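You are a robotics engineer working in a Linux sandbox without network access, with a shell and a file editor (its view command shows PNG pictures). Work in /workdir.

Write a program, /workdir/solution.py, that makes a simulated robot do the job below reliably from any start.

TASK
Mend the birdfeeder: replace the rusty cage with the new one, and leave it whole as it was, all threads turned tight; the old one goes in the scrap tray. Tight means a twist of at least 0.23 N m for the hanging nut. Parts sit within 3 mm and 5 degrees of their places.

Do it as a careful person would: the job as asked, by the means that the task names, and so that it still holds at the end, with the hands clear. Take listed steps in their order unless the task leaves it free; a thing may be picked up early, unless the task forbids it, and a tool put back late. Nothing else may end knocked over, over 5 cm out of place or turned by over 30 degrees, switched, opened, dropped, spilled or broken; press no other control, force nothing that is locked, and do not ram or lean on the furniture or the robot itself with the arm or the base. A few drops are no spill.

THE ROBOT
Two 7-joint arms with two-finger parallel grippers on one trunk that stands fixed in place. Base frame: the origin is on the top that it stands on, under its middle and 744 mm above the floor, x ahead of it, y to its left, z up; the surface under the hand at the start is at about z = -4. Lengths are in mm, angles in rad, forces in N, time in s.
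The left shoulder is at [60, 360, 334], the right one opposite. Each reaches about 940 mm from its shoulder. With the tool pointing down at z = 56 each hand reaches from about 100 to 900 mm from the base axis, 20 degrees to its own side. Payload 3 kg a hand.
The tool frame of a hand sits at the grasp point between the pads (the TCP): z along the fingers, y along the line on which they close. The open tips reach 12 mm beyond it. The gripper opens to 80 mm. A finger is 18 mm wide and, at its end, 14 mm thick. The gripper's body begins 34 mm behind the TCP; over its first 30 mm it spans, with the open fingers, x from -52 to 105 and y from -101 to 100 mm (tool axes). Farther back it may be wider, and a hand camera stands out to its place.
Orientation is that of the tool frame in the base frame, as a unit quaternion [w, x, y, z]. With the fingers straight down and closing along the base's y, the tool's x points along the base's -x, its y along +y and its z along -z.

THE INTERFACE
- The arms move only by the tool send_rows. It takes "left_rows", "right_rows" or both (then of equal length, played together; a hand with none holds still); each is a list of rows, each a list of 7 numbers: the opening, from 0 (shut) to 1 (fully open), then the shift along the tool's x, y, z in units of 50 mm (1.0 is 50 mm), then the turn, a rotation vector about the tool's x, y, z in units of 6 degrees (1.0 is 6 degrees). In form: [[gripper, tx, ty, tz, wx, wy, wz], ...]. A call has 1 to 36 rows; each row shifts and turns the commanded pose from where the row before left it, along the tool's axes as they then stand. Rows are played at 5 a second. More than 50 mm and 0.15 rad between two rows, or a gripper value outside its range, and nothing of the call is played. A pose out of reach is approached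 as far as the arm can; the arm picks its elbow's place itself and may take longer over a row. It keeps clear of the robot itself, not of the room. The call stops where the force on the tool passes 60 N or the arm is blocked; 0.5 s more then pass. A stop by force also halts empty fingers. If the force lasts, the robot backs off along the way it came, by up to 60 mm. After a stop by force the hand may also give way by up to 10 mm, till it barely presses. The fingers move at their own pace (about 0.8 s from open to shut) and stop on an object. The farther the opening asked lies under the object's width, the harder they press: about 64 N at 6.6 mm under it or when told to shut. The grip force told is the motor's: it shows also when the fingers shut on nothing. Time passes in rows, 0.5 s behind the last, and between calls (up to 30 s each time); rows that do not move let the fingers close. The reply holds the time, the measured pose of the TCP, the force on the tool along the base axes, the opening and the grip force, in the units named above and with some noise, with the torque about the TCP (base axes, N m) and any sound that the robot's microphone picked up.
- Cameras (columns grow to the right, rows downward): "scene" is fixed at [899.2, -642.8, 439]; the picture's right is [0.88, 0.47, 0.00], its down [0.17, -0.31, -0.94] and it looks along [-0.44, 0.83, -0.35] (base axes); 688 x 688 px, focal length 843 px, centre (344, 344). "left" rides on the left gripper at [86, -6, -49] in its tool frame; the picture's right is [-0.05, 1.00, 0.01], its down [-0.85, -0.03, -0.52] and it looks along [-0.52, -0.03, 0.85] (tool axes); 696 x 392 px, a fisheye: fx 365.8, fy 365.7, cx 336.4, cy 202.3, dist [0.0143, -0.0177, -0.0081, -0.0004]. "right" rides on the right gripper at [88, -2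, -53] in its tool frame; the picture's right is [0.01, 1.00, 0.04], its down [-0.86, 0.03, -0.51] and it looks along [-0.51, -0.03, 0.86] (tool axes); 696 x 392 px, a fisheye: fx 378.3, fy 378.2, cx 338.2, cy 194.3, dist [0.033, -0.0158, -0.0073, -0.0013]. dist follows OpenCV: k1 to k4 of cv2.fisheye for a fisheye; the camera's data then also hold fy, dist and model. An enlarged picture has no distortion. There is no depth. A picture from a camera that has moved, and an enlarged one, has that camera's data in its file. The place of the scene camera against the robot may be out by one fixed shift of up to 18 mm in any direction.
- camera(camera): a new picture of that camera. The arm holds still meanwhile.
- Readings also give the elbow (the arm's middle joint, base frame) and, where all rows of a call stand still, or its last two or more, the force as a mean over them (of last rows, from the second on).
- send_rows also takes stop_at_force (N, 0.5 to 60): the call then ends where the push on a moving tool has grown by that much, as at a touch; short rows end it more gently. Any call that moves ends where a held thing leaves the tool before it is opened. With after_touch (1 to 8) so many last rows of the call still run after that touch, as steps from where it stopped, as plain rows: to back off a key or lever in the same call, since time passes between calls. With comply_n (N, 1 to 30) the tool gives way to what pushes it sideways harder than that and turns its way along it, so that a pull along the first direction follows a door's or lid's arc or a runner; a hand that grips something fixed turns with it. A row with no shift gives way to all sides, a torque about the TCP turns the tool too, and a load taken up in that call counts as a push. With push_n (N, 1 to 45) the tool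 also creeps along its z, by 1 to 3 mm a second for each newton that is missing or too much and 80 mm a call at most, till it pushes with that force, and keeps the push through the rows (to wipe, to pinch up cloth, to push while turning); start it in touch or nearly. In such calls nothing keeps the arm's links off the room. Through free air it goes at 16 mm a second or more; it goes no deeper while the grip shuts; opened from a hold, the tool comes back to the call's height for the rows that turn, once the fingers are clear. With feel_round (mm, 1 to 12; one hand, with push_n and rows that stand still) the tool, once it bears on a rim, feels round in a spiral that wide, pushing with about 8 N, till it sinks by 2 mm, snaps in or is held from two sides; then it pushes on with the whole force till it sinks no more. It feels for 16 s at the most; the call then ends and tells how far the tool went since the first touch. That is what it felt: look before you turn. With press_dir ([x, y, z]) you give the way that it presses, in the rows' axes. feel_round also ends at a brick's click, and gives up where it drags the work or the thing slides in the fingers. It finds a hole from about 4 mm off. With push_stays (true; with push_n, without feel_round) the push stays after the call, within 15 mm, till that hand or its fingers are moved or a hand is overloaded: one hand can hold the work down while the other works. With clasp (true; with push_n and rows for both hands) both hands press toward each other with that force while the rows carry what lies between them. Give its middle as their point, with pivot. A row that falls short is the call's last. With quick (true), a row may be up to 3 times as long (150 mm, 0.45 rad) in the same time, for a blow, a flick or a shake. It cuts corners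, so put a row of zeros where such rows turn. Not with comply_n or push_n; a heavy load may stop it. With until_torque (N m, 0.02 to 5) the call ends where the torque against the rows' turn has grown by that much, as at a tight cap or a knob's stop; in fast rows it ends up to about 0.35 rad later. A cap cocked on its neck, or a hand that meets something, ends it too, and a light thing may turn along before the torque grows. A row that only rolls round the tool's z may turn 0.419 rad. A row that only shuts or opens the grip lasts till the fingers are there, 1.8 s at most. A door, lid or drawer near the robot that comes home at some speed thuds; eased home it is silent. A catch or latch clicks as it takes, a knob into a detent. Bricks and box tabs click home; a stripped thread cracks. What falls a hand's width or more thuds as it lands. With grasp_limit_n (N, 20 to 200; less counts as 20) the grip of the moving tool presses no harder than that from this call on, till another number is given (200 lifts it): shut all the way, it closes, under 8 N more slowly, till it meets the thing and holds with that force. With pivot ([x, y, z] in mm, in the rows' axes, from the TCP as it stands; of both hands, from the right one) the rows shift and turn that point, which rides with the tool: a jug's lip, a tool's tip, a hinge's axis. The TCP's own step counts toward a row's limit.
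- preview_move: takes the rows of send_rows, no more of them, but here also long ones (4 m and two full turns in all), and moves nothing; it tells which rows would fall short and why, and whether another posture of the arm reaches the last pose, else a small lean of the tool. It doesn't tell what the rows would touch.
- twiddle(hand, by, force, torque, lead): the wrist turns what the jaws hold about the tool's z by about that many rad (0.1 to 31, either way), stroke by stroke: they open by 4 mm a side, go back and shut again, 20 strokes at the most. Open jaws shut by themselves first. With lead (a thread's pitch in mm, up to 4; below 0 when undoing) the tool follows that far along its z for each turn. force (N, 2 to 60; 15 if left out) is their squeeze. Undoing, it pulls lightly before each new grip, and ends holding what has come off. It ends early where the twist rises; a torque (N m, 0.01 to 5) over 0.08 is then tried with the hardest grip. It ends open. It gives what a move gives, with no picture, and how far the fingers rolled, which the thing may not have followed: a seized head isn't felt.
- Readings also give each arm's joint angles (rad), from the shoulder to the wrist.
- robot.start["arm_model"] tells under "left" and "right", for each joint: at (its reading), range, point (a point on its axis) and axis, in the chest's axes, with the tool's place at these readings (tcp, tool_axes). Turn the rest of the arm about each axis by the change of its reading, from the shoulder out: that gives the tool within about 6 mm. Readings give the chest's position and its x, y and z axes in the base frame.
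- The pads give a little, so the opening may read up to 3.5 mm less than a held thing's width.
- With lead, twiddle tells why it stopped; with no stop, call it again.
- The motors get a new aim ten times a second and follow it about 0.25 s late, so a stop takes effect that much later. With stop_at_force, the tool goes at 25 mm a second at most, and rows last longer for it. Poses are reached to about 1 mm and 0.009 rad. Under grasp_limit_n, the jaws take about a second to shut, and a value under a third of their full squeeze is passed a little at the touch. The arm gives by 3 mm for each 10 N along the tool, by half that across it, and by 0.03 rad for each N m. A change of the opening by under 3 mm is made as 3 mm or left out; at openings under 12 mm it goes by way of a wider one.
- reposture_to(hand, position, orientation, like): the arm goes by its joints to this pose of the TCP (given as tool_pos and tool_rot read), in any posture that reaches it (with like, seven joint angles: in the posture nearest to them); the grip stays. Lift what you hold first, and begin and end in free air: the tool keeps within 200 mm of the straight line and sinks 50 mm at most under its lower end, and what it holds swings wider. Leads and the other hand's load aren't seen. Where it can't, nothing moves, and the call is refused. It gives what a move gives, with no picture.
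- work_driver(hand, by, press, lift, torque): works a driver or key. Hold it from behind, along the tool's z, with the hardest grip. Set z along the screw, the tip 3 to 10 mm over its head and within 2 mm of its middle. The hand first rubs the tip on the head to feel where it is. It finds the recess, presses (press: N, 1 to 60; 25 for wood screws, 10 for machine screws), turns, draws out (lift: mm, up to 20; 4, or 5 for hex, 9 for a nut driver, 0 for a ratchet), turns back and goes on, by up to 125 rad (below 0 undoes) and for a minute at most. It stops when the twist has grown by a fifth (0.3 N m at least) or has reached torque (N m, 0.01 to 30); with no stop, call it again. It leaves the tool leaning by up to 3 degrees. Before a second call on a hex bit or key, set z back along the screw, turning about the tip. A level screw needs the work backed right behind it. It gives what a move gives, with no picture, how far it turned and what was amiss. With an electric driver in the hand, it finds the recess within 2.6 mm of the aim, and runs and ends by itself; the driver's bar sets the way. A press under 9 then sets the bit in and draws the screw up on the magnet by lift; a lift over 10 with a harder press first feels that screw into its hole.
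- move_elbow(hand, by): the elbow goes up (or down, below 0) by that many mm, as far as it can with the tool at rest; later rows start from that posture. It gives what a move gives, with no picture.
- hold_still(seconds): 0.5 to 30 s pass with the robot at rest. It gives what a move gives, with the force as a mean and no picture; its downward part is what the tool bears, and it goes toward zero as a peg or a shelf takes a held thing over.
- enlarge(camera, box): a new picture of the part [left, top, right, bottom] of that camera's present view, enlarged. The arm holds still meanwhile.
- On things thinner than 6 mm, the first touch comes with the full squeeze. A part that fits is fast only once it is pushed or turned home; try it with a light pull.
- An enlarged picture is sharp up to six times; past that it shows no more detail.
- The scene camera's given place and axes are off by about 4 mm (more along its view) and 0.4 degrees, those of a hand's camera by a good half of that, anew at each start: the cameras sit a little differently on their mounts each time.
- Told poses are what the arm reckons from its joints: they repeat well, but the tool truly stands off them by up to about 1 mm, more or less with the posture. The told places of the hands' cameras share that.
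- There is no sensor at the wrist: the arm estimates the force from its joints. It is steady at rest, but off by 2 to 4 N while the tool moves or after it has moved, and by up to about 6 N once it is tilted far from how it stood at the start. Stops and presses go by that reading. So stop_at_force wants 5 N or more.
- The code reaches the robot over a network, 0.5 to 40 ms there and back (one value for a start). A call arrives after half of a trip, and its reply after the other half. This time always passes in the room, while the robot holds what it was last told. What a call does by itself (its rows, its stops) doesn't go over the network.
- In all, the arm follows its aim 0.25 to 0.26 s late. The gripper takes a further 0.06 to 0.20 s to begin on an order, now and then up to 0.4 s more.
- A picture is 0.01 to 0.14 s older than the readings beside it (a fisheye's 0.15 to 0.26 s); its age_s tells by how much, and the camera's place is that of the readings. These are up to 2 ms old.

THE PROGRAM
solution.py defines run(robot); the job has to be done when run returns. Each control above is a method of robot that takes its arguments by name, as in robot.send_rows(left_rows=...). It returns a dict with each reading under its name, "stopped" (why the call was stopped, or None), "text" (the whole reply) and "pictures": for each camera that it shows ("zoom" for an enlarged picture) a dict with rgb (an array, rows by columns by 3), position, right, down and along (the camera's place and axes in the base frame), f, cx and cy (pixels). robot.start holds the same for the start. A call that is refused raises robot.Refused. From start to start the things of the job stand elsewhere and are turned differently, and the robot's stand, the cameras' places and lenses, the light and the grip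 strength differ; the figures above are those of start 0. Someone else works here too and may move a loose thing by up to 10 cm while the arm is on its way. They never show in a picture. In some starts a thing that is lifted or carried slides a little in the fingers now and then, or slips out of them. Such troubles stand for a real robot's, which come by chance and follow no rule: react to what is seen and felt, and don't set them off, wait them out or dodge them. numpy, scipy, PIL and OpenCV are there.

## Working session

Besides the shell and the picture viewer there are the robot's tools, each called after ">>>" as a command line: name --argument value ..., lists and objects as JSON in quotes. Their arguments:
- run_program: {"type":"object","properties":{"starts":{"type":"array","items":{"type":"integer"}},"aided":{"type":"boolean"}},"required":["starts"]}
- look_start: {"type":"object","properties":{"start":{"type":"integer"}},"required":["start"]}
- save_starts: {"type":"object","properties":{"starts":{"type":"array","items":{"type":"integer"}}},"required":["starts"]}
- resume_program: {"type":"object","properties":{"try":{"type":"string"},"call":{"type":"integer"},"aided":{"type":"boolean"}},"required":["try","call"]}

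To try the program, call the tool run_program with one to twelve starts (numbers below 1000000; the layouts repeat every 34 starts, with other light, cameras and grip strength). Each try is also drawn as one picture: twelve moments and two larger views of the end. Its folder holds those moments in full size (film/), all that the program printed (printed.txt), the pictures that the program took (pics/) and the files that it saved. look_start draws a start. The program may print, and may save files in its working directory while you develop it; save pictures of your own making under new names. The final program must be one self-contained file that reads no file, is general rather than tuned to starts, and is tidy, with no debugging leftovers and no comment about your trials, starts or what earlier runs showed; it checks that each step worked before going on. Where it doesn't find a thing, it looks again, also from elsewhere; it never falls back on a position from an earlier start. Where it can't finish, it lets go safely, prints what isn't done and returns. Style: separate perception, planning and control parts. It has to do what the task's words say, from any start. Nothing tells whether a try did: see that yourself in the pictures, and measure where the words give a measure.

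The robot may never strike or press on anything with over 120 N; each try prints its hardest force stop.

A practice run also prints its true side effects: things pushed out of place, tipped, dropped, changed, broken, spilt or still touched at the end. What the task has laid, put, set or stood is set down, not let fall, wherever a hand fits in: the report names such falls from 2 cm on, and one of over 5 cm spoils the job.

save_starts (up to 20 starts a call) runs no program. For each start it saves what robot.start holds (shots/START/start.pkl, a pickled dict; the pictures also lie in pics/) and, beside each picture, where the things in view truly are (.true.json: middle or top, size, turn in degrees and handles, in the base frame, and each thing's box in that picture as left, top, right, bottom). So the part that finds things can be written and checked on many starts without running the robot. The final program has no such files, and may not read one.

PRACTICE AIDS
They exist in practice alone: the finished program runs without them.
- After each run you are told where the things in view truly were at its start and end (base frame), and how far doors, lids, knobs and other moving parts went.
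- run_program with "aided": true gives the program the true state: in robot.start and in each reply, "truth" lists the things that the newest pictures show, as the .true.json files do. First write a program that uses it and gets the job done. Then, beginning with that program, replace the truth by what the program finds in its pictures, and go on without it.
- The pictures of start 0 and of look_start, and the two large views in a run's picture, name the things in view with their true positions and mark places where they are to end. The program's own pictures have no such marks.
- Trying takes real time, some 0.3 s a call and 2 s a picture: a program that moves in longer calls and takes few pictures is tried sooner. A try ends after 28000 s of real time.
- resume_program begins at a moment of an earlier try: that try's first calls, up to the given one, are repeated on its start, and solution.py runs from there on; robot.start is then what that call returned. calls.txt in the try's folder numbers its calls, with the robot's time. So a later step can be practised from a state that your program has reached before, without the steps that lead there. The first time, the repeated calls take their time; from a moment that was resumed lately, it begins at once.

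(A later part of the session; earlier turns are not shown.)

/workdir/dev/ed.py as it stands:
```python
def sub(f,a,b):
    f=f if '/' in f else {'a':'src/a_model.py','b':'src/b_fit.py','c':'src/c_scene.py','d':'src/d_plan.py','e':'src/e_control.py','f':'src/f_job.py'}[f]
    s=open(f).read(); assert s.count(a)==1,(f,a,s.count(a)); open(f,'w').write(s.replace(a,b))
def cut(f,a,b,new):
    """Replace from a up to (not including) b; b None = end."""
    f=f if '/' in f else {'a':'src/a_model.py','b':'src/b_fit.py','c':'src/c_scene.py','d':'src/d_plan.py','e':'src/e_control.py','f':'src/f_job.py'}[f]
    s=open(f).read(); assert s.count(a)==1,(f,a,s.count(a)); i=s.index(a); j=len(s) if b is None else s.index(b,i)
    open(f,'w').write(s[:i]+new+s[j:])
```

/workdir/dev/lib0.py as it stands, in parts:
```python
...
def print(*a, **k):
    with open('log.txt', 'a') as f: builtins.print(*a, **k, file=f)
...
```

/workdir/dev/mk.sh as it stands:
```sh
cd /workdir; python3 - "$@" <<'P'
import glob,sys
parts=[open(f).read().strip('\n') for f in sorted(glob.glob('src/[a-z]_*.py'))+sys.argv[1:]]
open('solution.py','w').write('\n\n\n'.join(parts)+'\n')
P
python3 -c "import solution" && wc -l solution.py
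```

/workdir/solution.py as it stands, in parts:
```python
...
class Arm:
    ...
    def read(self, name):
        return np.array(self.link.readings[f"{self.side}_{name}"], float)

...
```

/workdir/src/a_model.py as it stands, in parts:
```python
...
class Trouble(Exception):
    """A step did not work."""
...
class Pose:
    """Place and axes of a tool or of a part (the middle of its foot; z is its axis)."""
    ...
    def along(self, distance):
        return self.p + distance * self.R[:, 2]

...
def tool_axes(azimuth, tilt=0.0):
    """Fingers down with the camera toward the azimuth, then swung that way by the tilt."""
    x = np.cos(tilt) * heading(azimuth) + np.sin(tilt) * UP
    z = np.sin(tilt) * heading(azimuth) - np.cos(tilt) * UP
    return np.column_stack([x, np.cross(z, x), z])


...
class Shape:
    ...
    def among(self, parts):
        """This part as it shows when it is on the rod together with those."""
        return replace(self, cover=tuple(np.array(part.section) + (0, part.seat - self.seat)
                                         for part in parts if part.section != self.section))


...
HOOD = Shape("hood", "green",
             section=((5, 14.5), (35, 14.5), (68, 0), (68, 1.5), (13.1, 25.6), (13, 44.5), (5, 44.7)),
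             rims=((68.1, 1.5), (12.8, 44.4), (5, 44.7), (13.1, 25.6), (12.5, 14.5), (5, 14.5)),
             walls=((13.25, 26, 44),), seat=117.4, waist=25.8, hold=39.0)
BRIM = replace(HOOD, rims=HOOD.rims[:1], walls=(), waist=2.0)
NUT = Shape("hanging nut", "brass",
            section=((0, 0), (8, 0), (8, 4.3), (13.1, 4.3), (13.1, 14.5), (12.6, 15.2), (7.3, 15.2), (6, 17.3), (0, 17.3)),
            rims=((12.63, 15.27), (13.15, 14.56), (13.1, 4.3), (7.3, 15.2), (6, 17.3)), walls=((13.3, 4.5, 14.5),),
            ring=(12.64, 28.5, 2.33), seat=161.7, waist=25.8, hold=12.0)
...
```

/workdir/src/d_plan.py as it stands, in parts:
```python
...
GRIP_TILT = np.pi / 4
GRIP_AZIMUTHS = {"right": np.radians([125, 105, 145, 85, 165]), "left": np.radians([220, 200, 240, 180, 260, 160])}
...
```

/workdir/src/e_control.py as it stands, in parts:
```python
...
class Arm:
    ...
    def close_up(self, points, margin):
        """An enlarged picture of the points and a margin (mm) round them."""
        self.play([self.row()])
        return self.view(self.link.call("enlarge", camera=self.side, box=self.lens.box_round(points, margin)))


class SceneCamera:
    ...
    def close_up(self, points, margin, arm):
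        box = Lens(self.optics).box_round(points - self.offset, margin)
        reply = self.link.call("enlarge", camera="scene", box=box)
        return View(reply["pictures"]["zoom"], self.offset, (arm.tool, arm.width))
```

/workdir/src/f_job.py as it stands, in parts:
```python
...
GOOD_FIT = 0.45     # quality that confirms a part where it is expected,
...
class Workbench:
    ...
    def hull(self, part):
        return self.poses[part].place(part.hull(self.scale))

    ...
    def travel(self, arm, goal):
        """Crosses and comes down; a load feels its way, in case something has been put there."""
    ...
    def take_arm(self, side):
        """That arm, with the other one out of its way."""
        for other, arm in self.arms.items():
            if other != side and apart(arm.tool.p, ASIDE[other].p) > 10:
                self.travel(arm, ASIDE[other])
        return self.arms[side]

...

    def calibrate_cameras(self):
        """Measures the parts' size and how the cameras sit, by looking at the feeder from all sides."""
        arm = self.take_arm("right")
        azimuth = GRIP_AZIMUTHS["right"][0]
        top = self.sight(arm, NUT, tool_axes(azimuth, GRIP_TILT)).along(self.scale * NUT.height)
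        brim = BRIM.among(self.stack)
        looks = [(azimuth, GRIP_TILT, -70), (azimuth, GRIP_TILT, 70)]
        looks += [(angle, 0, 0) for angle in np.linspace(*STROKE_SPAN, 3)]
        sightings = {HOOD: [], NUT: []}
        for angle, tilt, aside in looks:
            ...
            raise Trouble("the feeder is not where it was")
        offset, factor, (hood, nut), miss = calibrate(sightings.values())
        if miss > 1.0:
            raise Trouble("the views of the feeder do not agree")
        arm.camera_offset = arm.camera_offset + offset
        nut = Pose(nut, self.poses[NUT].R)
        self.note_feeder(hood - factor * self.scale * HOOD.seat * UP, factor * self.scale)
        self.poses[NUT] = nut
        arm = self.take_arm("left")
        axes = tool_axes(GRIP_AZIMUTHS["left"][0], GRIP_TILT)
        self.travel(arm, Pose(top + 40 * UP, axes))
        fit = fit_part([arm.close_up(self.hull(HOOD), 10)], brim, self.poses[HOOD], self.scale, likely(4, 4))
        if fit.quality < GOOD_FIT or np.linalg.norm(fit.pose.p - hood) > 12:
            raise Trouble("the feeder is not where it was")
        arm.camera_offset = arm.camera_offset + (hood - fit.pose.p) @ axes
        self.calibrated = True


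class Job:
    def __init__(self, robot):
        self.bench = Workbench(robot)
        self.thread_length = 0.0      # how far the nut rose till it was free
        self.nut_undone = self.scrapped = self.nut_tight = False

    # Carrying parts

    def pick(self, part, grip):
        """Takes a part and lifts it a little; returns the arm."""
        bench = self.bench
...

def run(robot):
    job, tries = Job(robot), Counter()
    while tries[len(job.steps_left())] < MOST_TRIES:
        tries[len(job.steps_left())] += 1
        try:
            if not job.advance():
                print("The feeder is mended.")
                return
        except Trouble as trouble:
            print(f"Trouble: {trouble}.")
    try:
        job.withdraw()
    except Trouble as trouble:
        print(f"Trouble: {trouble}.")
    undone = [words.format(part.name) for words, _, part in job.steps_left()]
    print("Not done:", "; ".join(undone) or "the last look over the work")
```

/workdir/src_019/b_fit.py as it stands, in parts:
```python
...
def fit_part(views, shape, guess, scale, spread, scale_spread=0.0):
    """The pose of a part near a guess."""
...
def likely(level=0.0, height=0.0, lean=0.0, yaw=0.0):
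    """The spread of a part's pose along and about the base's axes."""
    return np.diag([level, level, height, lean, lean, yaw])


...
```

```bash
cd /workdir && grep -B16 -A3 -m2 "truth scrap tray" runs/029_start4/log.txt | grep -v joints | cut -c1-150 | head -44; for s in 0 7 15; do echo == $s; grep -E "INJECT|text|! (lower|pick|put_aside|is_threaded|start_nut)|rescue_grip|drawing_out" runs/029_start$s/log.txt | cut -c1-130; done
```

```text
[251 299] > pick hanging nut
[259 307]    fit36 hanging nut v1 [569.4  51.2 173.8] lean 0.0 q 1.07 err [-0.6  0.2  0.7] tilt 0 yaw 0 by 64.0 tint 1.00
[263 312]    fit37 hanging nut v1 [569.5  51.1 173.5] lean 0.0 q 1.02 err [-0.5  0.1  0.5] tilt 0 yaw 0 by 64.0 tint 0.99
[264 313] > is_threaded
[265 315] > hood_lift
[267 316]    fit38 hood v1 [569.9  51.3 121.1] lean 0.5 q 0.93 err [-0.3  0.3  0.7] tilt 0 tint 0.94
[267 316] < hood_lift -0.08
[267 316] > set_down
[267 316] > lower
[270 317] INJECT ('hanging nut', 1, 'x', 0.15) [562.   31.8 195.5]
[271 319]    text ['heard: thud']
[272 320] ! lower Trouble('the hanging nut has left the fingers')
[272 320] ! set_down Trouble('the hanging nut has left the fingers')
[272 320] ! park Trouble('the hanging nut has left the fingers')
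[274 323] > survey
[281 329]    truth hanging nut [570.0, 51.0, 207.0] -> [453.0, -166.0, 12.0] tilt 112
[281 329]    truth scrap tray [417.0, -217.0, 17.0] -> [409.0, -259.0, 17.0] tilt 0
[283 330]    fit39 feeder v2 [569.7  51.7   2.1] lean 0.0 q 0.88 err [-0.3  0.7 -0.6] tilt 0 tint 0.93
[283 330]    fit40 new cage v2 [517.4 250.9   3.3] lean 0.0 q 0.78 err [-0.6 -1.1  0.3] tilt 0 tint 0.96
== 0
[256 304] INJECT ('hanging nut', 1, 'x', 0.6) [534.7 -31.2 206.8]
[257 305]    text ['heard: thud']
[258 307] ! lower Trouble('the hanging nut has left the fingers')
[342 412] INJECT ('collar', 1, 'x', 0.5) [533.  -28.1 205.9]
[343 413]    text ['heard: thud']
[344 415] ! lower Trouble('the collar has left the fingers')
[383 460] < rescue_grip right [532.2 -29.   37.4] az 301 tilt -5 reach True touch 0 crowd 0
[433 529] < rescue_grip right [ 601.8 -121.1   31. ] az 184 tilt 53 reach True touch 0 crowd 3
[442 543] ! pick Trouble('the fingers did not close on the collar')
[473 575] < rescue_grip right [ 597.7 -123.1   25.9] az 120 tilt 60 reach True touch 0 crowd 0
[563 706] < rescue_grip right [572.2 -65.1  19.8] az 135 tilt 10 reach True touch 0 crowd 0
[627 796] INJECT ('new cage', 1, 'x', 0.5) [470.4 195.8 207. ]
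[628 798]    text ['heard: thud']
[629 799] ! lower Trouble('the new cage has left the fingers')
[682 870] < rescue_grip right [439.5 167.8  39.6] az 239 tilt 20 reach True touch 0 crowd 4
[750 980]    text ['stopped in row 5 (right hand): the held thing left the tool; the commanded pose is now the measured one']
[751 981] ! lower Trouble('the new cage has left the fingers')
[798 1045]    text ['stopped in row 4 (right hand): the held thing left the tool; the commanded pose is now the measured one']
[798 1045] ! lower Trouble('the new cage has left the fingers')
== 7
[270 324] INJECT ('hood', 1, 'x', 0.3) [588.3 208.2 199. ]
[271 325]    text ['heard: thud']
[272 327] ! lower Trouble('the hood has left the fingers')
[329 395] < rescue_grip left [577.7 214.2  83.5] az 93 tilt -1 reach True touch 0 crowd 2
[554 695]    text ['stopped in row 6 (left hand): the held thing left the tool; the commanded pose is now the measured one']
[554 695] ! lower Trouble('the hood has left the fingers')
[642 806] INJECT ('hanging nut', 2, 'x', 0.5) [593.4  46.5 202.1]
[643 807]    text ['heard: thud']
[644 808] ! start_nut Trouble('the hanging nut has left the fingers')
[675 843] < rescue_grip right [630.5 -88.2  17.9] az 305 tilt 30 reach True touch 0 crowd 1
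[727 913] < rescue_grip right [575.7 -29.7  17.7] az 269 tilt 5 reach True touch 0 crowd 5
[744 939]    text ['stopped in row 3 (right hand): the held thing left the tool; the commanded pose is now the measured one']
[744 939] ! put_aside Trouble('the hanging nut has left the fingers')
== 15
[319 386] INJECT ('hood', 1, 'x', 0.2) [525.9  35.2 183. ]
[321 388] ! lower Trouble('the hood has left the fingers')
[376 458] INJECT ('collar', 1, 'x', 0.5) [586.6 -28.1 182.2]
[377 459]    text ['heard: thud']
[378 461] ! lower Trouble('the collar has left the fingers')
[409 495] < rescue_grip right [637.6 -52.3  24.2] az 360 tilt 10 reach True touch 0 crowd 0
[417 510] ! pick Trouble('the hand met something on its way to the collar')
[447 544] < rescue_grip right [639.5 -52.3  24. ] az 180 tilt 30 reach True touch 0 crowd 0
[464 568]    text ['stopped in row 5 (right hand): the held thing left the tool; the commanded pose is now the measured one']
[465 569] ! put_aside Trouble('the collar has left the fingers')
[496 604] < rescue_grip left [638.7 -52.2  24.7] az 105 tilt -15 reach True touch 0 crowd 1
[590 740] < rescue_grip left [548.1 119.1  72.8] az 185 tilt 16 reach True touch 0 crowd 1
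[759 975]    text ['stopped in row 4 (right hand): the held thing left the tool; the commanded pose is now the measured one']
[759 975] ! lower Trouble('the hood has left the fingers')
[806 1028]    text ['stopped in row 7 (right hand): the held thing left the tool; the commanded pose is now the measured one']
[806 1028] ! lower Trouble('the hood has left the fingers')
```

```bash
cd /workdir && grep -il crack runs/0[12]*/log.txt | head; cp -r src src_029; sh dev/mk.sh; python3 -m pyflakes solution.py 2>&1 | head -3; awk 'length>120{print FILENAME": "FNR": "length}' src/*.py; python3 - <<'EOF'
import ast,re,collections
s=open('solution.py').read(); t=ast.parse(s)
words=collections.Counter(re.findall(r'\w+',s))
for n in ast.walk(t):
    if isinstance(n,(ast.FunctionDef,ast.ClassDef)):
        if words[n.name]<2: print('unused',n.name)
        if isinstance(n,ast.FunctionDef) and n.end_lineno-n.lineno>28: print('long',n.name,n.end_lineno-n.lineno)
    if isinstance(n,ast.Name) and isinstance(n.ctx,ast.Store) and words[n.id]<2: print('unused',n.id)
    if isinstance(n,ast.alias) and words[(n.asname or n.name)]<2: print('unused import',n.name)
print([ (n.name) for n in ast.walk(t) if isinstance(n,ast.FunctionDef) and not ast.get_docstring(n) and n.end_lineno-n.lineno>4])
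EOF
grep -n -iE "start [0-9]|trial|earlier|debug|truth|open\(" solution.py; grep -n -B3 "^# =====" solution.py | grep -vE "^--|# " | head -30
```

```text
1862 solution.py
python3.13: No module named pyflakes
src/a_model.py: 180: 123
unused run
unused __matmul__
unused __contains__
unused __missing__
long calibrate_cameras 33
['run', 'project', '__init__', 'hidden_by_hand', 'call', '__init__', 'rows_to', '__init__', 'known_points', 'note']
15-from scipy import ndimage
16-from scipy.spatial.transform import Rotation
17-
198-STAND_SLOPE = 1.5
199-
200-
682-    return np.clip(STAND_SLOPE * (front + 6 - ahead), 0, STAND_HEIGHT) * ~beside
683-
684-
1028-        return next(good, None) or next(fair, None)
1029-
1030-
1197-        return View(reply["pictures"]["zoom"], self.offset, (arm.tool, arm.width))
1198-
1199-
```

```bash
cd /workdir && cat > dev/e9.py <<'EOF'
exec(open('dev/ed.py').read())
sub('a','''(12.6, 15.2), (7.3, 15.2), (6, 17.3), (0, 17.3)),''','''(12.6, 15.2), (7.3, 15.2),
                     (6, 17.3), (0, 17.3)),''')
sub('f','''    def calibrate_cameras(self):
        """Measures the parts' size and how the cameras sit, by looking at the feeder from all sides."""''','''    def calibrate_right_camera(self):
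        """Measures the parts' size and how that camera sits, by looking at the feeder from all sides."""''')
cut('f','''        arm = self.take_arm("left")
        axes = tool_axes(GRIP_AZIMUTHS["left"][0], GRIP_TILT)''','''

class Job''','''
    def calibrate_left_camera(self):
        """Makes that camera agree with the right one on where the hood is."""
        arm, hood = self.take_arm("left"), self.poses[HOOD]
        axes = tool_axes(GRIP_AZIMUTHS["left"][0], GRIP_TILT)
        self.travel(arm, Pose(self.poses[NUT].along(self.scale * NUT.height + 40), axes))
        fit = fit_part([arm.close_up(self.hull(HOOD), 10)], BRIM.among(self.stack), hood, self.scale, likely(4, 4))
        if fit.quality < GOOD_FIT or np.linalg.norm(fit.pose.p - hood.p) > 12:
            raise Trouble("the feeder is not where it was")
        arm.camera_offset = arm.camera_offset + (hood.p - fit.pose.p) @ axes

    def calibrate_cameras(self):
        self.calibrate_right_camera()
        self.calibrate_left_camera()
        self.calibrated = True
''')
sub('f','''def run(robot):
''','''def run(robot):
    """Works step by step; a step that goes wrong is tried again after a new look at everything."""
''')
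EOF
python3 dev/e9.py; sh dev/mk.sh; python3 -c "import solution"; rm -rf __pycache__
```

```text
1871 solution.py
```

>>> run_program --starts '[20,21,22,23,24,25,26,27,28,29,30,31]'

```text
start 20: the program ran to its end; ended at 967 s after 791 calls; force stops 0; side effects: none; picture: runs/030_start20/film.png
truly, at the start (base frame, mm): feeder base middle [514.0, 190.0, 95.0], turned 150.0 degrees; new cage middle [533.0, 386.0, 65.0], turned 36.0 degrees; green hood middle [514.0, 190.0, 150.0], turned 150.0 degrees; hanging nut middle [514.0, 190.0, 196.0], turned 150.0 degrees; rusty cage middle [514.0, 190.0, 70.0], turned 150.0 degrees; feeder scrap top [434.0, -97.0, 11.0], turned -84.0 degrees; bird feeder leaflet middle [303.0, 283.0, 137.0], turned 83.0 degrees; cork project board middle [442.0, 147.0, 3.0], turned 83.0 degrees
truly, at the end (base frame, mm): feeder base middle [523.0, 194.0, 95.0], turned 137.0 degrees; new cage middle [523.0, 194.0, 70.0], turned 61.0 degrees; green hood middle [523.0, 194.0, 150.0], turned 133.0 degrees; hanging nut middle [523.0, 194.0, 195.0], turned 116.0 degrees; rusty cage middle [436.0, -98.0, 69.0], turned 150.0 degrees; feeder scrap top [435.0, -97.0, 11.0], turned -84.0 degrees; bird feeder leaflet middle [303.0, 283.0, 137.0], turned 83.0 degrees; scrap tray middle [435.0, -97.0, 22.0], turned -84.0 degrees; cork project board middle [442.0, 147.0, 3.0], turned 83.0 degrees
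The feeder is mended.

start 21: the program ran to its end; ended at 1021 s after 839 calls; force stops 0; side effects: none; picture: runs/030_start21/film.png
truly, at the start (base frame, mm): feeder base middle [558.0, 102.0, 91.0], turned 53.0 degrees; new cage middle [533.0, 287.0, 62.0], turned -65.0 degrees; green hood middle [558.0, 102.0, 145.0], turned 53.0 degrees; hanging nut middle [558.0, 102.0, 189.0], turned 53.0 degrees; rusty cage middle [558.0, 102.0, 67.0], turned 53.0 degrees; feeder scrap top [474.0, -146.0, 10.0], turned -14.0 degrees; bird feeder leaflet middle [282.0, 193.0, 136.0], turned 94.0 degrees; scrap tray middle [474.0, -146.0, 20.0], turned -14.0 degrees
truly, at the end (base frame, mm): feeder base middle [570.0, 99.0, 91.0], turned 41.0 degrees; new cage middle [570.0, 98.0, 67.0], turned -81.0 degrees; green hood middle [569.0, 98.0, 145.0], turned 41.0 degrees; hanging nut middle [570.0, 99.0, 189.0], turned 107.0 degrees; rusty cage middle [474.0, -146.0, 66.0], turned 56.0 degrees; feeder scrap top [475.0, -146.0, 10.0], turned -14.0 degrees; scrap tray middle [475.0, -146.0, 20.0], turned -14.0 degrees; bird feeder leaflet middle [282.0, 193.0, 136.0], turned 94.0 degrees
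The feeder is mended.

start 22: the program ran to its end; ended at 989 s after 816 calls; force stops 0; side effects: none; picture: runs/030_start22/film.png
truly, at the start (base frame, mm): feeder base middle [559.0, 43.0, 91.0], turned 128.0 degrees; new cage middle [541.0, 276.0, 63.0], turned 79.0 degrees; green hood middle [559.0, 43.0, 143.0], turned 128.0 degrees; hanging nut middle [559.0, 43.0, 187.0], turned -115.0 degrees; rusty cage middle [559.0, 43.0, 68.0], turned 128.0 degrees; feeder scrap top [457.0, -285.0, 13.0], turned -166.0 degrees; bird feeder leaflet middle [318.0, 108.0, 139.0], turned 88.0 degrees; scrap tray middle [457.0, -285.0, 24.0], turned -166.0 degrees; cork project board middle [465.0, -10.0, 4.0], turned 88.0 degrees
truly, at the end (base frame, mm): feeder base middle [583.0, 36.0, 91.0], turned 107.0 degrees; new cage middle [584.0, 36.0, 68.0], turned 56.0 degrees; green hood middle [583.0, 36.0, 143.0], turned 108.0 degrees; hanging nut middle [583.0, 36.0, 187.0], turned 147.0 degrees; rusty cage middle [456.0, -284.0, 67.0], turned 131.0 degrees; feeder scrap top [457.0, -285.0, 13.0], turned -166.0 degrees; bird feeder leaflet middle [318.0, 108.0, 139.0], turned 88.0 degrees; cork project board middle [465.0, -10.0, 4.0], turned 88.0 degrees; scrap tray middle [457.0, -285.0, 24.0], turned -166.0 degrees
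Trouble: the hood has been moved.
The feeder is mended.

start 23: the program ran to its end; ended at 967 s after 802 calls; force stops 1, the hardest at 60 N; side effects: none; picture: runs/030_start23/film.png
truly, at the start (base frame, mm): feeder base middle [489.0, 39.0, 92.0], turned 93.0 degrees; new cage middle [494.0, 244.0, 63.0], turned -42.0 degrees; green hood middle [489.0, 39.0, 145.0], turned 93.0 degrees; hanging nut middle [489.0, 39.0, 190.0], turned -100.0 degrees; rusty cage middle [489.0, 39.0, 68.0], turned 93.0 degrees; feeder scrap top [484.0, -200.0, 12.0], turned -83.0 degrees; bird feeder leaflet middle [293.0, 181.0, 140.0], turned 96.0 degrees; cork project board middle [456.0, 78.0, 4.0], turned 96.0 degrees; scrap tray middle [484.0, -200.0, 24.0], turned -83.0 degrees
truly, at the end (base frame, mm): feeder base middle [496.0, 51.0, 92.0], turned 74.0 degrees; new cage middle [496.0, 52.0, 68.0], turned -65.0 degrees; green hood middle [496.0, 51.0, 145.0], turned 73.0 degrees; hanging nut middle [496.0, 51.0, 189.0], turned 96.0 degrees; rusty cage middle [483.0, -198.0, 67.0], turned 99.0 degrees; feeder scrap top [484.0, -199.0, 12.0], turned -83.0 degrees; scrap tray middle [484.0, -199.0, 24.0], turned -83.0 degrees; bird feeder leaflet middle [293.0, 181.0, 140.0], turned 96.0 degrees
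Trouble: the collar has left the fingers.
The feeder is mended.

start 24: the program ran to its end; ended at 976 s after 820 calls; force stops 0; side effects: none; picture: runs/030_start24/film.png
truly, at the start (base frame, mm): feeder base middle [589.0, 34.0, 89.0], turned 103.0 degrees; new cage middle [472.0, 173.0, 58.0], turned -136.0 degrees; green hood middle [589.0, 34.0, 143.0], turned 103.0 degrees; hanging nut middle [589.0, 34.0, 191.0], turned 43.0 degrees; rusty cage middle [589.0, 34.0, 63.0], turned 103.0 degrees; feeder scrap top [504.0, -193.0, 5.0], turned -73.0 degrees; bird feeder leaflet middle [293.0, 160.0, 126.0], turned 98.0 degrees; scrap tray middle [504.0, -193.0, 16.0], turned -73.0 degrees; cork project board middle [462.0, 70.0, -3.0], turned 98.0 degrees
truly, at the end (base frame, mm): feeder base middle [588.0, 35.0, 89.0], turned 100.0 degrees; new cage middle [588.0, 35.0, 63.0], turned -144.0 degrees; green hood middle [588.0, 35.0, 143.0], turned 95.0 degrees; hanging nut middle [588.0, 35.0, 189.0], turned -23.0 degrees; rusty cage middle [504.0, -191.0, 62.0], turned 107.0 degrees; feeder scrap top [504.0, -193.0, 5.0], turned -73.0 degrees; scrap tray middle [504.0, -193.0, 16.0], turned -73.0 degrees; bird feeder leaflet middle [293.0, 160.0, 126.0], turned 98.0 degrees
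The feeder is mended.

start 25: the program ran to its end; ended at 1001 s after 843 calls; force stops 0; side effects: none; picture: runs/030_start25/film.png
truly, at the start (base frame, mm): feeder base middle [580.0, 87.0, 88.0], turned 35.0 degrees; new cage middle [629.0, 244.0, 58.0], turned -132.0 degrees; green hood middle [580.0, 87.0, 143.0], turned 35.0 degrees; hanging nut middle [580.0, 87.0, 188.0], turned 35.0 degrees; rusty cage middle [580.0, 87.0, 63.0], turned 35.0 degrees; feeder scrap top [438.0, -134.0, 6.0], turned 28.0 degrees; bird feeder leaflet middle [331.0, 276.0, 125.0], turned 80.0 degrees; scrap tray middle [438.0, -134.0, 17.0], turned 28.0 degrees; cork project board middle [460.0, 134.0, -3.0], turned 80.0 degrees
truly, at the end (base frame, mm): feeder base middle [585.0, 95.0, 88.0], turned 24.0 degrees; new cage middle [586.0, 96.0, 63.0], turned -148.0 degrees; green hood middle [585.0, 95.0, 142.0], turned 24.0 degrees; hanging nut middle [585.0, 95.0, 188.0], turned -52.0 degrees; rusty cage middle [438.0, -132.0, 62.0], turned 39.0 degrees; feeder scrap top [438.0, -133.0, 6.0], turned 28.0 degrees; bird feeder leaflet middle [331.0, 276.0, 125.0], turned 80.0 degrees; scrap tray middle [438.0, -133.0, 17.0], turned 28.0 degrees; cork project board middle [460.0, 134.0, -3.0], turned 80.0 degrees
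Trouble: the collar has left the fingers.
The feeder is mended.

start 26: the program ran to its end; ended at 1039 s after 852 calls; force stops 0; side effects: none; picture: runs/030_start26/film.png
truly, at the start (base frame, mm): feeder base middle [560.0, -26.0, 90.0], turned 77.0 degrees; new cage middle [492.0, 202.0, 60.0], turned -132.0 degrees; green hood middle [560.0, -26.0, 144.0], turned 77.0 degrees; hanging nut middle [560.0, -26.0, 189.0], turned 77.0 degrees; rusty cage middle [560.0, -26.0, 65.0], turned 77.0 degrees; feeder scrap top [496.0, -216.0, 7.0], turned 8.0 degrees; bird feeder leaflet middle [283.0, 106.0, 135.0], turned 96.0 degrees; scrap tray middle [496.0, -216.0, 17.0], turned 8.0 degrees; cork project board middle [445.0, 11.0, -1.0], turned 96.0 degrees
truly, at the end (base frame, mm): feeder base middle [568.0, -25.0, 90.0], turned 74.0 degrees; new cage middle [569.0, -26.0, 65.0], turned -146.0 degrees; green hood middle [568.0, -26.0, 144.0], turned 74.0 degrees; hanging nut middle [568.0, -25.0, 189.0], turned -114.0 degrees; rusty cage middle [498.0, -215.0, 63.0], turned 87.0 degrees; feeder scrap top [497.0, -216.0, 7.0], turned 8.0 degrees; scrap tray middle [497.0, -216.0, 17.0], turned 8.0 degrees; cork project board middle [445.0, 11.0, -1.0], turned 96.0 degrees; bird feeder leaflet middle [283.0, 106.0, 135.0], turned 96.0 degrees
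The feeder is mended.

start 27: the program ran to its end; ended at 848 s after 720 calls; force stops 0; side effects: none; picture: runs/030_start27/film.png
truly, at the start (base frame, mm): feeder base middle [569.0, 0.0, 83.0], turned 140.0 degrees; new cage middle [570.0, 194.0, 54.0], turned -51.0 degrees; green hood middle [569.0, 0.0, 136.0], turned 140.0 degrees; hanging nut middle [569.0, 0.0, 180.0], turned 12.0 degrees; rusty cage middle [569.0, 0.0, 59.0], turned 140.0 degrees; feeder scrap top [398.0, -224.0, 4.0], turned -149.0 degrees; bird feeder leaflet middle [336.0, 183.0, 123.0], turned 77.0 degrees; cork project board middle [452.0, 40.0, -4.0], turned 77.0 degrees; scrap tray middle [398.0, -224.0, 15.0], turned -149.0 degrees
truly, at the end (base frame, mm): feeder base middle [573.0, 3.0, 83.0], turned 137.0 degrees; new cage middle [573.0, 2.0, 59.0], turned -55.0 degrees; green hood middle [573.0, 3.0, 135.0], turned 136.0 degrees; hanging nut middle [573.0, 3.0, 179.0], turned 120.0 degrees; rusty cage middle [399.0, -221.0, 59.0], turned 141.0 degrees; feeder scrap top [399.0, -224.0, 4.0], turned -149.0 degrees; bird feeder leaflet middle [336.0, 183.0, 123.0], turned 77.0 degrees; scrap tray middle [399.0, -224.0, 15.0], turned -149.0 degrees
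The feeder is mended.

start 28: the program ran to its end; ended at 930 s after 771 calls; force stops 0; side effects: none; picture: runs/030_start28/film.png
truly, at the start (base frame, mm): feeder base middle [485.0, 55.0, 95.0], turned 51.0 degrees; new cage middle [548.0, 172.0, 64.0], turned 159.0 degrees; green hood middle [485.0, 55.0, 152.0], turned 51.0 degrees; hanging nut middle [485.0, 55.0, 199.0], turned 18.0 degrees; rusty cage middle [485.0, 55.0, 70.0], turned 51.0 degrees; feeder scrap top [434.0, -146.0, 9.0], turned -137.0 degrees; bird feeder leaflet middle [333.0, 241.0, 137.0], turned 80.0 degrees; scrap tray middle [434.0, -146.0, 20.0], turned -137.0 degrees
truly, at the end (base frame, mm): feeder base middle [497.0, 59.0, 95.0], turned 43.0 degrees; new cage middle [497.0, 59.0, 70.0], turned 150.0 degrees; green hood middle [497.0, 59.0, 152.0], turned 43.0 degrees; hanging nut middle [497.0, 59.0, 198.0], turned 31.0 degrees; rusty cage middle [436.0, -144.0, 68.0], turned 52.0 degrees; feeder scrap top [434.0, -145.0, 9.0], turned -137.0 degrees; bird feeder leaflet middle [333.0, 241.0, 137.0], turned 80.0 degrees; scrap tray middle [434.0, -145.0, 20.0], turned -137.0 degrees
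The feeder is mended.

start 29: the program ran to its end; ended at 973 s after 811 calls; force stops 0; side effects: none; picture: runs/030_start29/film.png
truly, at the start (base frame, mm): feeder base middle [564.0, 48.0, 80.0], turned 113.0 degrees; new cage middle [562.0, 199.0, 53.0], turned 128.0 degrees; green hood middle [564.0, 48.0, 130.0], turned 113.0 degrees; hanging nut middle [564.0, 48.0, 172.0], turned 49.0 degrees; rusty cage middle [564.0, 48.0, 58.0], turned 113.0 degrees; feeder scrap top [517.0, -252.0, 6.0], turned 49.0 degrees; bird feeder leaflet middle [319.0, 100.0, 129.0], turned 97.0 degrees; scrap tray middle [517.0, -252.0, 17.0], turned 49.0 degrees; cork project board middle [480.0, -1.0, -3.0], turned 97.0 degrees
truly, at the end (base frame, mm): feeder base middle [575.0, 51.0, 80.0], turned 105.0 degrees; new cage middle [575.0, 51.0, 58.0], turned 116.0 degrees; green hood middle [575.0, 51.0, 129.0], turned 105.0 degrees; hanging nut middle [575.0, 51.0, 170.0], turned -123.0 degrees; rusty cage middle [517.0, -252.0, 57.0], turned 119.0 degrees; feeder scrap top [517.0, -252.0, 6.0], turned 49.0 degrees; scrap tray middle [517.0, -252.0, 17.0], turned 49.0 degrees; bird feeder leaflet middle [319.0, 100.0, 129.0], turned 97.0 degrees; cork project board middle [480.0, -1.0, -3.0], turned 97.0 degrees
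The feeder is mended.

start 30: the program ran to its end; ended at 1148 s after 928 calls; force stops 0; side effects: none; picture: runs/030_start30/film.png
truly, at the start (base frame, mm): feeder base middle [567.0, 152.0, 88.0], turned 69.0 degrees; new cage middle [503.0, 394.0, 58.0], turned -128.0 degrees; green hood middle [567.0, 152.0, 142.0], turned 69.0 degrees; hanging nut middle [567.0, 152.0, 189.0], turned -175.0 degrees; rusty cage middle [567.0, 152.0, 63.0], turned 69.0 degrees; feeder scrap top [466.0, -106.0, 6.0], turned -153.0 degrees; scrap tray middle [466.0, -106.0, 16.0], turned -153.0 degrees; bird feeder leaflet middle [250.0, 282.0, 129.0], turned 97.0 degrees
truly, at the end (base frame, mm): feeder base middle [568.0, 151.0, 88.0], turned 63.0 degrees; new cage middle [568.0, 151.0, 63.0], turned -94.0 degrees; green hood middle [569.0, 152.0, 142.0], turned 63.0 degrees; hanging nut middle [568.0, 151.0, 187.0], turned 123.0 degrees; rusty cage middle [466.0, -106.0, 62.0], turned 70.0 degrees; feeder scrap top [466.0, -106.0, 6.0], turned -153.0 degrees; scrap tray middle [466.0, -106.0, 16.0], turned -153.0 degrees; bird feeder leaflet middle [250.0, 282.0, 129.0], turned 97.0 degrees; cork project board middle [416.0, 182.0, -3.0], turned 97.0 degrees
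Trouble: the hanging nut is not where it should be.
The feeder is mended.

start 31: the program ran to its end; ended at 863 s after 736 calls; force stops 0; side effects: none; picture: runs/030_start31/film.png
truly, at the start (base frame, mm): feeder base middle [505.0, 14.0, 84.0], turned 105.0 degrees; new cage middle [529.0, 313.0, 55.0], turned -90.0 degrees; green hood middle [505.0, 14.0, 137.0], turned 105.0 degrees; hanging nut middle [505.0, 14.0, 182.0], turned -13.0 degrees; rusty cage middle [505.0, 14.0, 60.0], turned 105.0 degrees; feeder scrap top [356.0, -165.0, 4.0], turned -32.0 degrees
truly, at the end (base frame, mm): feeder base middle [506.0, 8.0, 84.0], turned 105.0 degrees; new cage middle [506.0, 7.0, 60.0], turned -95.0 degrees; green hood middle [506.0, 8.0, 137.0], turned 83.0 degrees; hanging nut middle [506.0, 8.0, 181.0], turned -116.0 degrees; rusty cage middle [356.0, -165.0, 59.0], turned 109.0 degrees; feeder scrap top [356.0, -165.0, 4.0], turned -32.0 degrees; bird feeder leaflet middle [292.0, 215.0, 130.0], turned 75.0 degrees; scrap tray middle [356.0, -165.0, 15.0], turned -32.0 degrees
The feeder is mended.
```

```bash
cd /workdir && wc -l solution.py && md5sum solution.py && ls runs | grep 030 && ls runs/030_start23 && cat runs/030_start23/printed.txt && grep -n -i -E "force|stop" runs/030_start23/calls.txt | head -40
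```

```text
1871 solution.py
fcaf12e3737dee37fc002b6b997171bc  solution.py
030_start20
030_start21
030_start22
030_start23
030_start24
030_start25
030_start26
030_start27
030_start28
030_start29
030_start30
030_start31
calls.txt
film
film.png
pics
printed.txt
solution.py
Trouble: the collar has left the fingers.
The feeder is mended.
```

View /workdir/runs/030_start23/film.png

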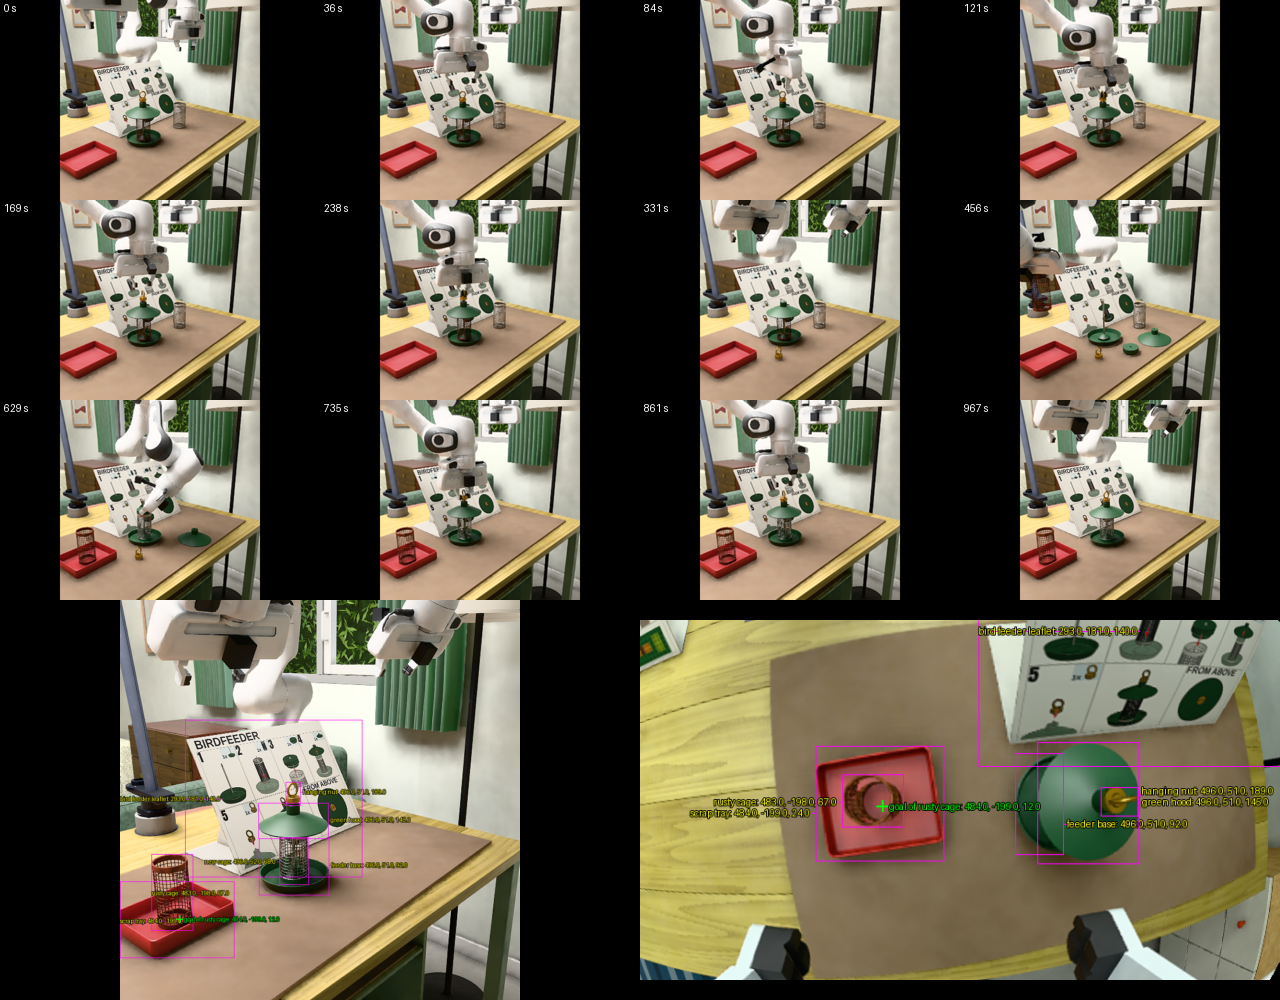

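```bash
cd /workdir && cmp solution.py runs/030_start23/solution.py && echo same; wc -l runs/030_start23/calls.txt; cut -c1-160 runs/030_start23/calls.txt | head -30; ls runs/030_start23/film; ls runs/030_start23/pics | wc -l
```

```text
same
802 runs/030_start23/calls.txt
1 0.1 s preview_move
2 1.6 s send_rows
3 1.6 s preview_move
4 3.2 s send_rows
5 3.9 s send_rows
6 3.9 s camera
7 4.7 s send_rows
8 4.7 s camera
9 9.4 s preview_move
10 12.1 s send_rows
11 12.1 s preview_move
12 14.3 s send_rows
13 15.0 s send_rows
14 15.0 s enlarge
15 15.3 s preview_move
16 16.3 s send_rows
17 17.0 s send_rows
18 17.7 s send_rows
19 17.8 s enlarge
20 17.9 s preview_move
21 18.7 s send_rows
22 20.0 s send_rows
23 20.8 s send_rows
24 21.5 s send_rows
25 21.5 s enlarge
26 21.7 s preview_move
27 22.4 s send_rows
28 24.6 s send_rows
29 25.3 s send_rows
30 26.0 s send_rows
00_0s.png
01_36s.png
02_84s.png
03_121s.png
04_169s.png
05_238s.png
06_331s.png
07_456s.png
08_629s.png
09_735s.png
10_861s.png
11_967s.png
226
```

```bash
cd /workdir && cp solution.py /tmp/final_030.py && cp -r src src_030 && cat dev/harness.py && cat dev/mk.sh dev/lg.sh && wc -l src/*.py
```

```text
# ---- development harness (logging only) ----
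import pickle, traceback, builtins, time as _time
np.set_printoptions(precision=1, suppress=True, linewidth=200)
_S = dict(n=0, t=0.0, T={}, fits=0)
def log(*a):
    with open('log.txt', 'a') as f: builtins.print(f"[{_S['n']} {_S['t']:.0f}]", *a, file=f)
def _dump(x):
    with open('notes.pkl', 'ab') as f: pickle.dump(x, f)
_NAMES = {'feeder': 'feeder base', 'rod': 'feeder base', 'collar': 'green collar', 'hood': 'green hood'}
_call = Link.call
def _c(self, name, **kw):
    _S['n'] += 1
    r = _call(self, name, **kw); _S['t'] = self.readings['time']
    if r.get('pictures'):
        t = r.get('truth') or []; t = t['things'] if isinstance(t, dict) else t
        for x in t:
            o = _S['T'].get(x['name'])
            if o and 'centre' in x and apart(o['centre'], x['centre']) > 4: log('   truth', x['name'], o['centre'], '->', x['centre'], 'tilt', x['tilt'])
            _S['T'][x['name']] = x
        for p in r['pictures'].values(): p['call'] = _S['n']; p['T'] = dict(_S['T'])
    elif name == 'preview_move':
        if 'short' in r['text']: log('   preview', r['text'][:220])
    else:
        side = 'left' if 'left_rows' in kw else 'right'; R = self.readings
        opts = {k: v for k, v in kw.items() if 'rows' not in k}
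        with open('moves.txt', 'a') as f:
            builtins.print(_S['n'], _S['t'], side, len(kw.get(side + '_rows', [])), opts, *[list(np.round(R[f'{side}_{k}'], 2).tolist()) for k in ('tool_pos', 'wrist_force', 'wrist_torque')], R[side + '_grip_width'], R[side + '_grip_force'], r['stopped'], file=f)
        extra = [l for l in r['text'].split('\n') if l and not l.startswith(('left', 'right', 'chest', 'time', 'done', 'played')) and 'as much as was asked' not in l]
        if extra: log('   text', extra)
    return r
Link.call = _c
_fit = fit_part
def fit_part(views, shape, guess, scale, spread, scale_spread=0.0):
    F = _fit(views, shape, guess, scale, spread, scale_spread)
    if not _S.get('quiet') and views: _note(F, views, shape, guess, spread)
    return F
_tumbled = find_tumbled
def find_tumbled(views, shape, scale, place):
    _S['quiet'] = True; F = _tumbled(views, shape, scale, place); _S['quiet'] = False
    log('   tumbled at', place)
    _note(F or Fit(upright(place), scale, 0, 0, 0), views, shape, upright(place), None)
    return F
def _note(F, views, shape, guess, spread):
    _S['fits'] += 1
    t = views[-1].data.get('T', {}).get(_NAMES.get(shape.name, shape.name)); e = ''
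    if t:
        c = F.pose.along(F.scale * (BASE.height if shape.name == 'feeder' else shape.height) / 2)
        e = f"err {c - t['centre']} tilt {t['tilt']}" + (f" yaw {(np.degrees(F.pose.yaw) - t['yaw'] + 90) % 180 - 90:.0f} by {views[-1].data['T']['feeder base']['yaw']}" if shape.ring else '')
    log(f"   fit{_S['fits']} {shape.name} v{len(views)} {F.pose.p} lean {np.degrees(F.pose.lean):.1f} q {F.quality:.2f} {e} tint {F.tint:.2f}")
    _dump(dict(i=_S['fits'], shape=dict(shape.__dict__), guess=(guess.p, guess.R), pose=(F.pose.p, F.pose.R), scale=F.scale, q=F.quality, spread=spread,
               views=[dict(data={k: x for k, x in v.data.items() if k != 'rgb'}, eye=v.pose.p, hand=(v.hand[0].p, v.hand[0].R, v.hand[1]), clear=None if v.clear.all() else cv2.imencode('.png', np.uint8(v.clear))[1]) for v in views]))
def _wrap(owner, name, say=True):
    f = getattr(owner, name) if owner else globals()[name]
    def g(*a, **k):
        if owner and say: log('>', name, *[x.name for x in a if isinstance(x, Shape)])
        try: r = f(*a, **k)
        except Trouble as e:
            log('!', name, repr(e)); raise
        if isinstance(r, (float, np.floating)): log('<', name, round(float(r), 2))
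        elif isinstance(r, Grip): log('<', name, r.side, r.tool.p, f'az {np.degrees(r.tool.azimuth):.0f} tilt {np.degrees(np.arcsin(r.tool.R[2, 0])):.0f} reach {r.reachable} touch {r.touching} crowd {r.cramp}')
        elif name == 'setting_down' and r: log('<', name, r.p, f'az {np.degrees(r.azimuth):.0f} tilt {np.degrees(np.arcsin(r.R[2, 0])):.0f} lean {np.degrees((r @ a[3]).lean):.0f}')
        elif name == 'drawing_out': log('<', name, r and (r[0], r[1].p, round(np.degrees(r[1].azimuth)), round(np.degrees(np.arcsin(r[1].R[2, 0]))), r[2]))
        elif name == 'likely_places': log('<', name, *[p[:2].round() for p in r[:5]])
        elif name == 'calibrate': log('<', name, r[0], round(r[1], 4), r[2].ravel(), round(r[3], 2), _S['T'].get('feeder base'))
        return r
    if owner: setattr(owner, name, g)
    else: globals()[name] = g
_ov = Workbench.overview
def _o(self, places):
    r = _ov(self, places); log('   joints', *[a.read('joint angles') for a in self.arms.values()]); return r
Workbench.overview = _o
for _n in ('hood_lift', 'survey', 'calibrate_cameras', 'find'): _wrap(Workbench, _n)
for _n in ('rescue_grip', 'setting_down', 'working_grip', 'drawing_out'): _wrap(Planner, _n, False)
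for _n, _f in list(vars(Job).items()):
    if callable(_f) and not _n.startswith('_') and _n not in ('release_eye', 'steps_left', 'free_hands', 'advance', 'tidy_up'): _wrap(Job, _n)
for _n in ('calibrate', 'likely_places'): _wrap(None, _n)
_run = run
def run(robot):
    try: _run(robot)
    except Exception:
        log(traceback.format_exc()); builtins.print('FAILED', traceback.format_exc()[-200:])
    log('END cpu', round(_time.process_time()))
cd /workdir; python3 - "$@" <<'P'
import glob,sys
parts=[open(f).read().strip('\n') for f in sorted(glob.glob('src/[a-z]_*.py'))+sys.argv[1:]]
open('solution.py','w').write('\n\n\n'.join(parts)+'\n')
P
python3 -c "import solution" && wc -l solution.py
# usage: lg.sh run from to  (call numbers) ; condensed log
awk -v a=$2 -v b=$3 '{n=substr($1,2)+0} n>=a && n<=b' runs/$1/log.txt | grep -vE "v2 \[.*lean 0.0 q 0.[5-9]|joints|oak block|hood_lift|v[46] \[|> (survey|lower|check_hold|let_go|set_down|put_over|leave_on|is_threaded|grip_eye)|< (lower|grip_eye)|touch 0 crowd 0$|! (set_down|park|scrap|fit_on|put_over_rod|retrieve|survey)|v1 .* q (0.[789]|1.)" | sed -E 's/\[([0-9]+) [0-9]+\] +/\1 /; s/\.0([],])/\1/g; s/ +/ /g; s/Trouble//' | cut -c1-${4:-150}
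  199 src/a_model.py
  319 src/b_fit.py
  163 src/c_scene.py
  344 src/d_plan.py
  168 src/e_control.py
  672 src/f_job.py
 1865 total
```

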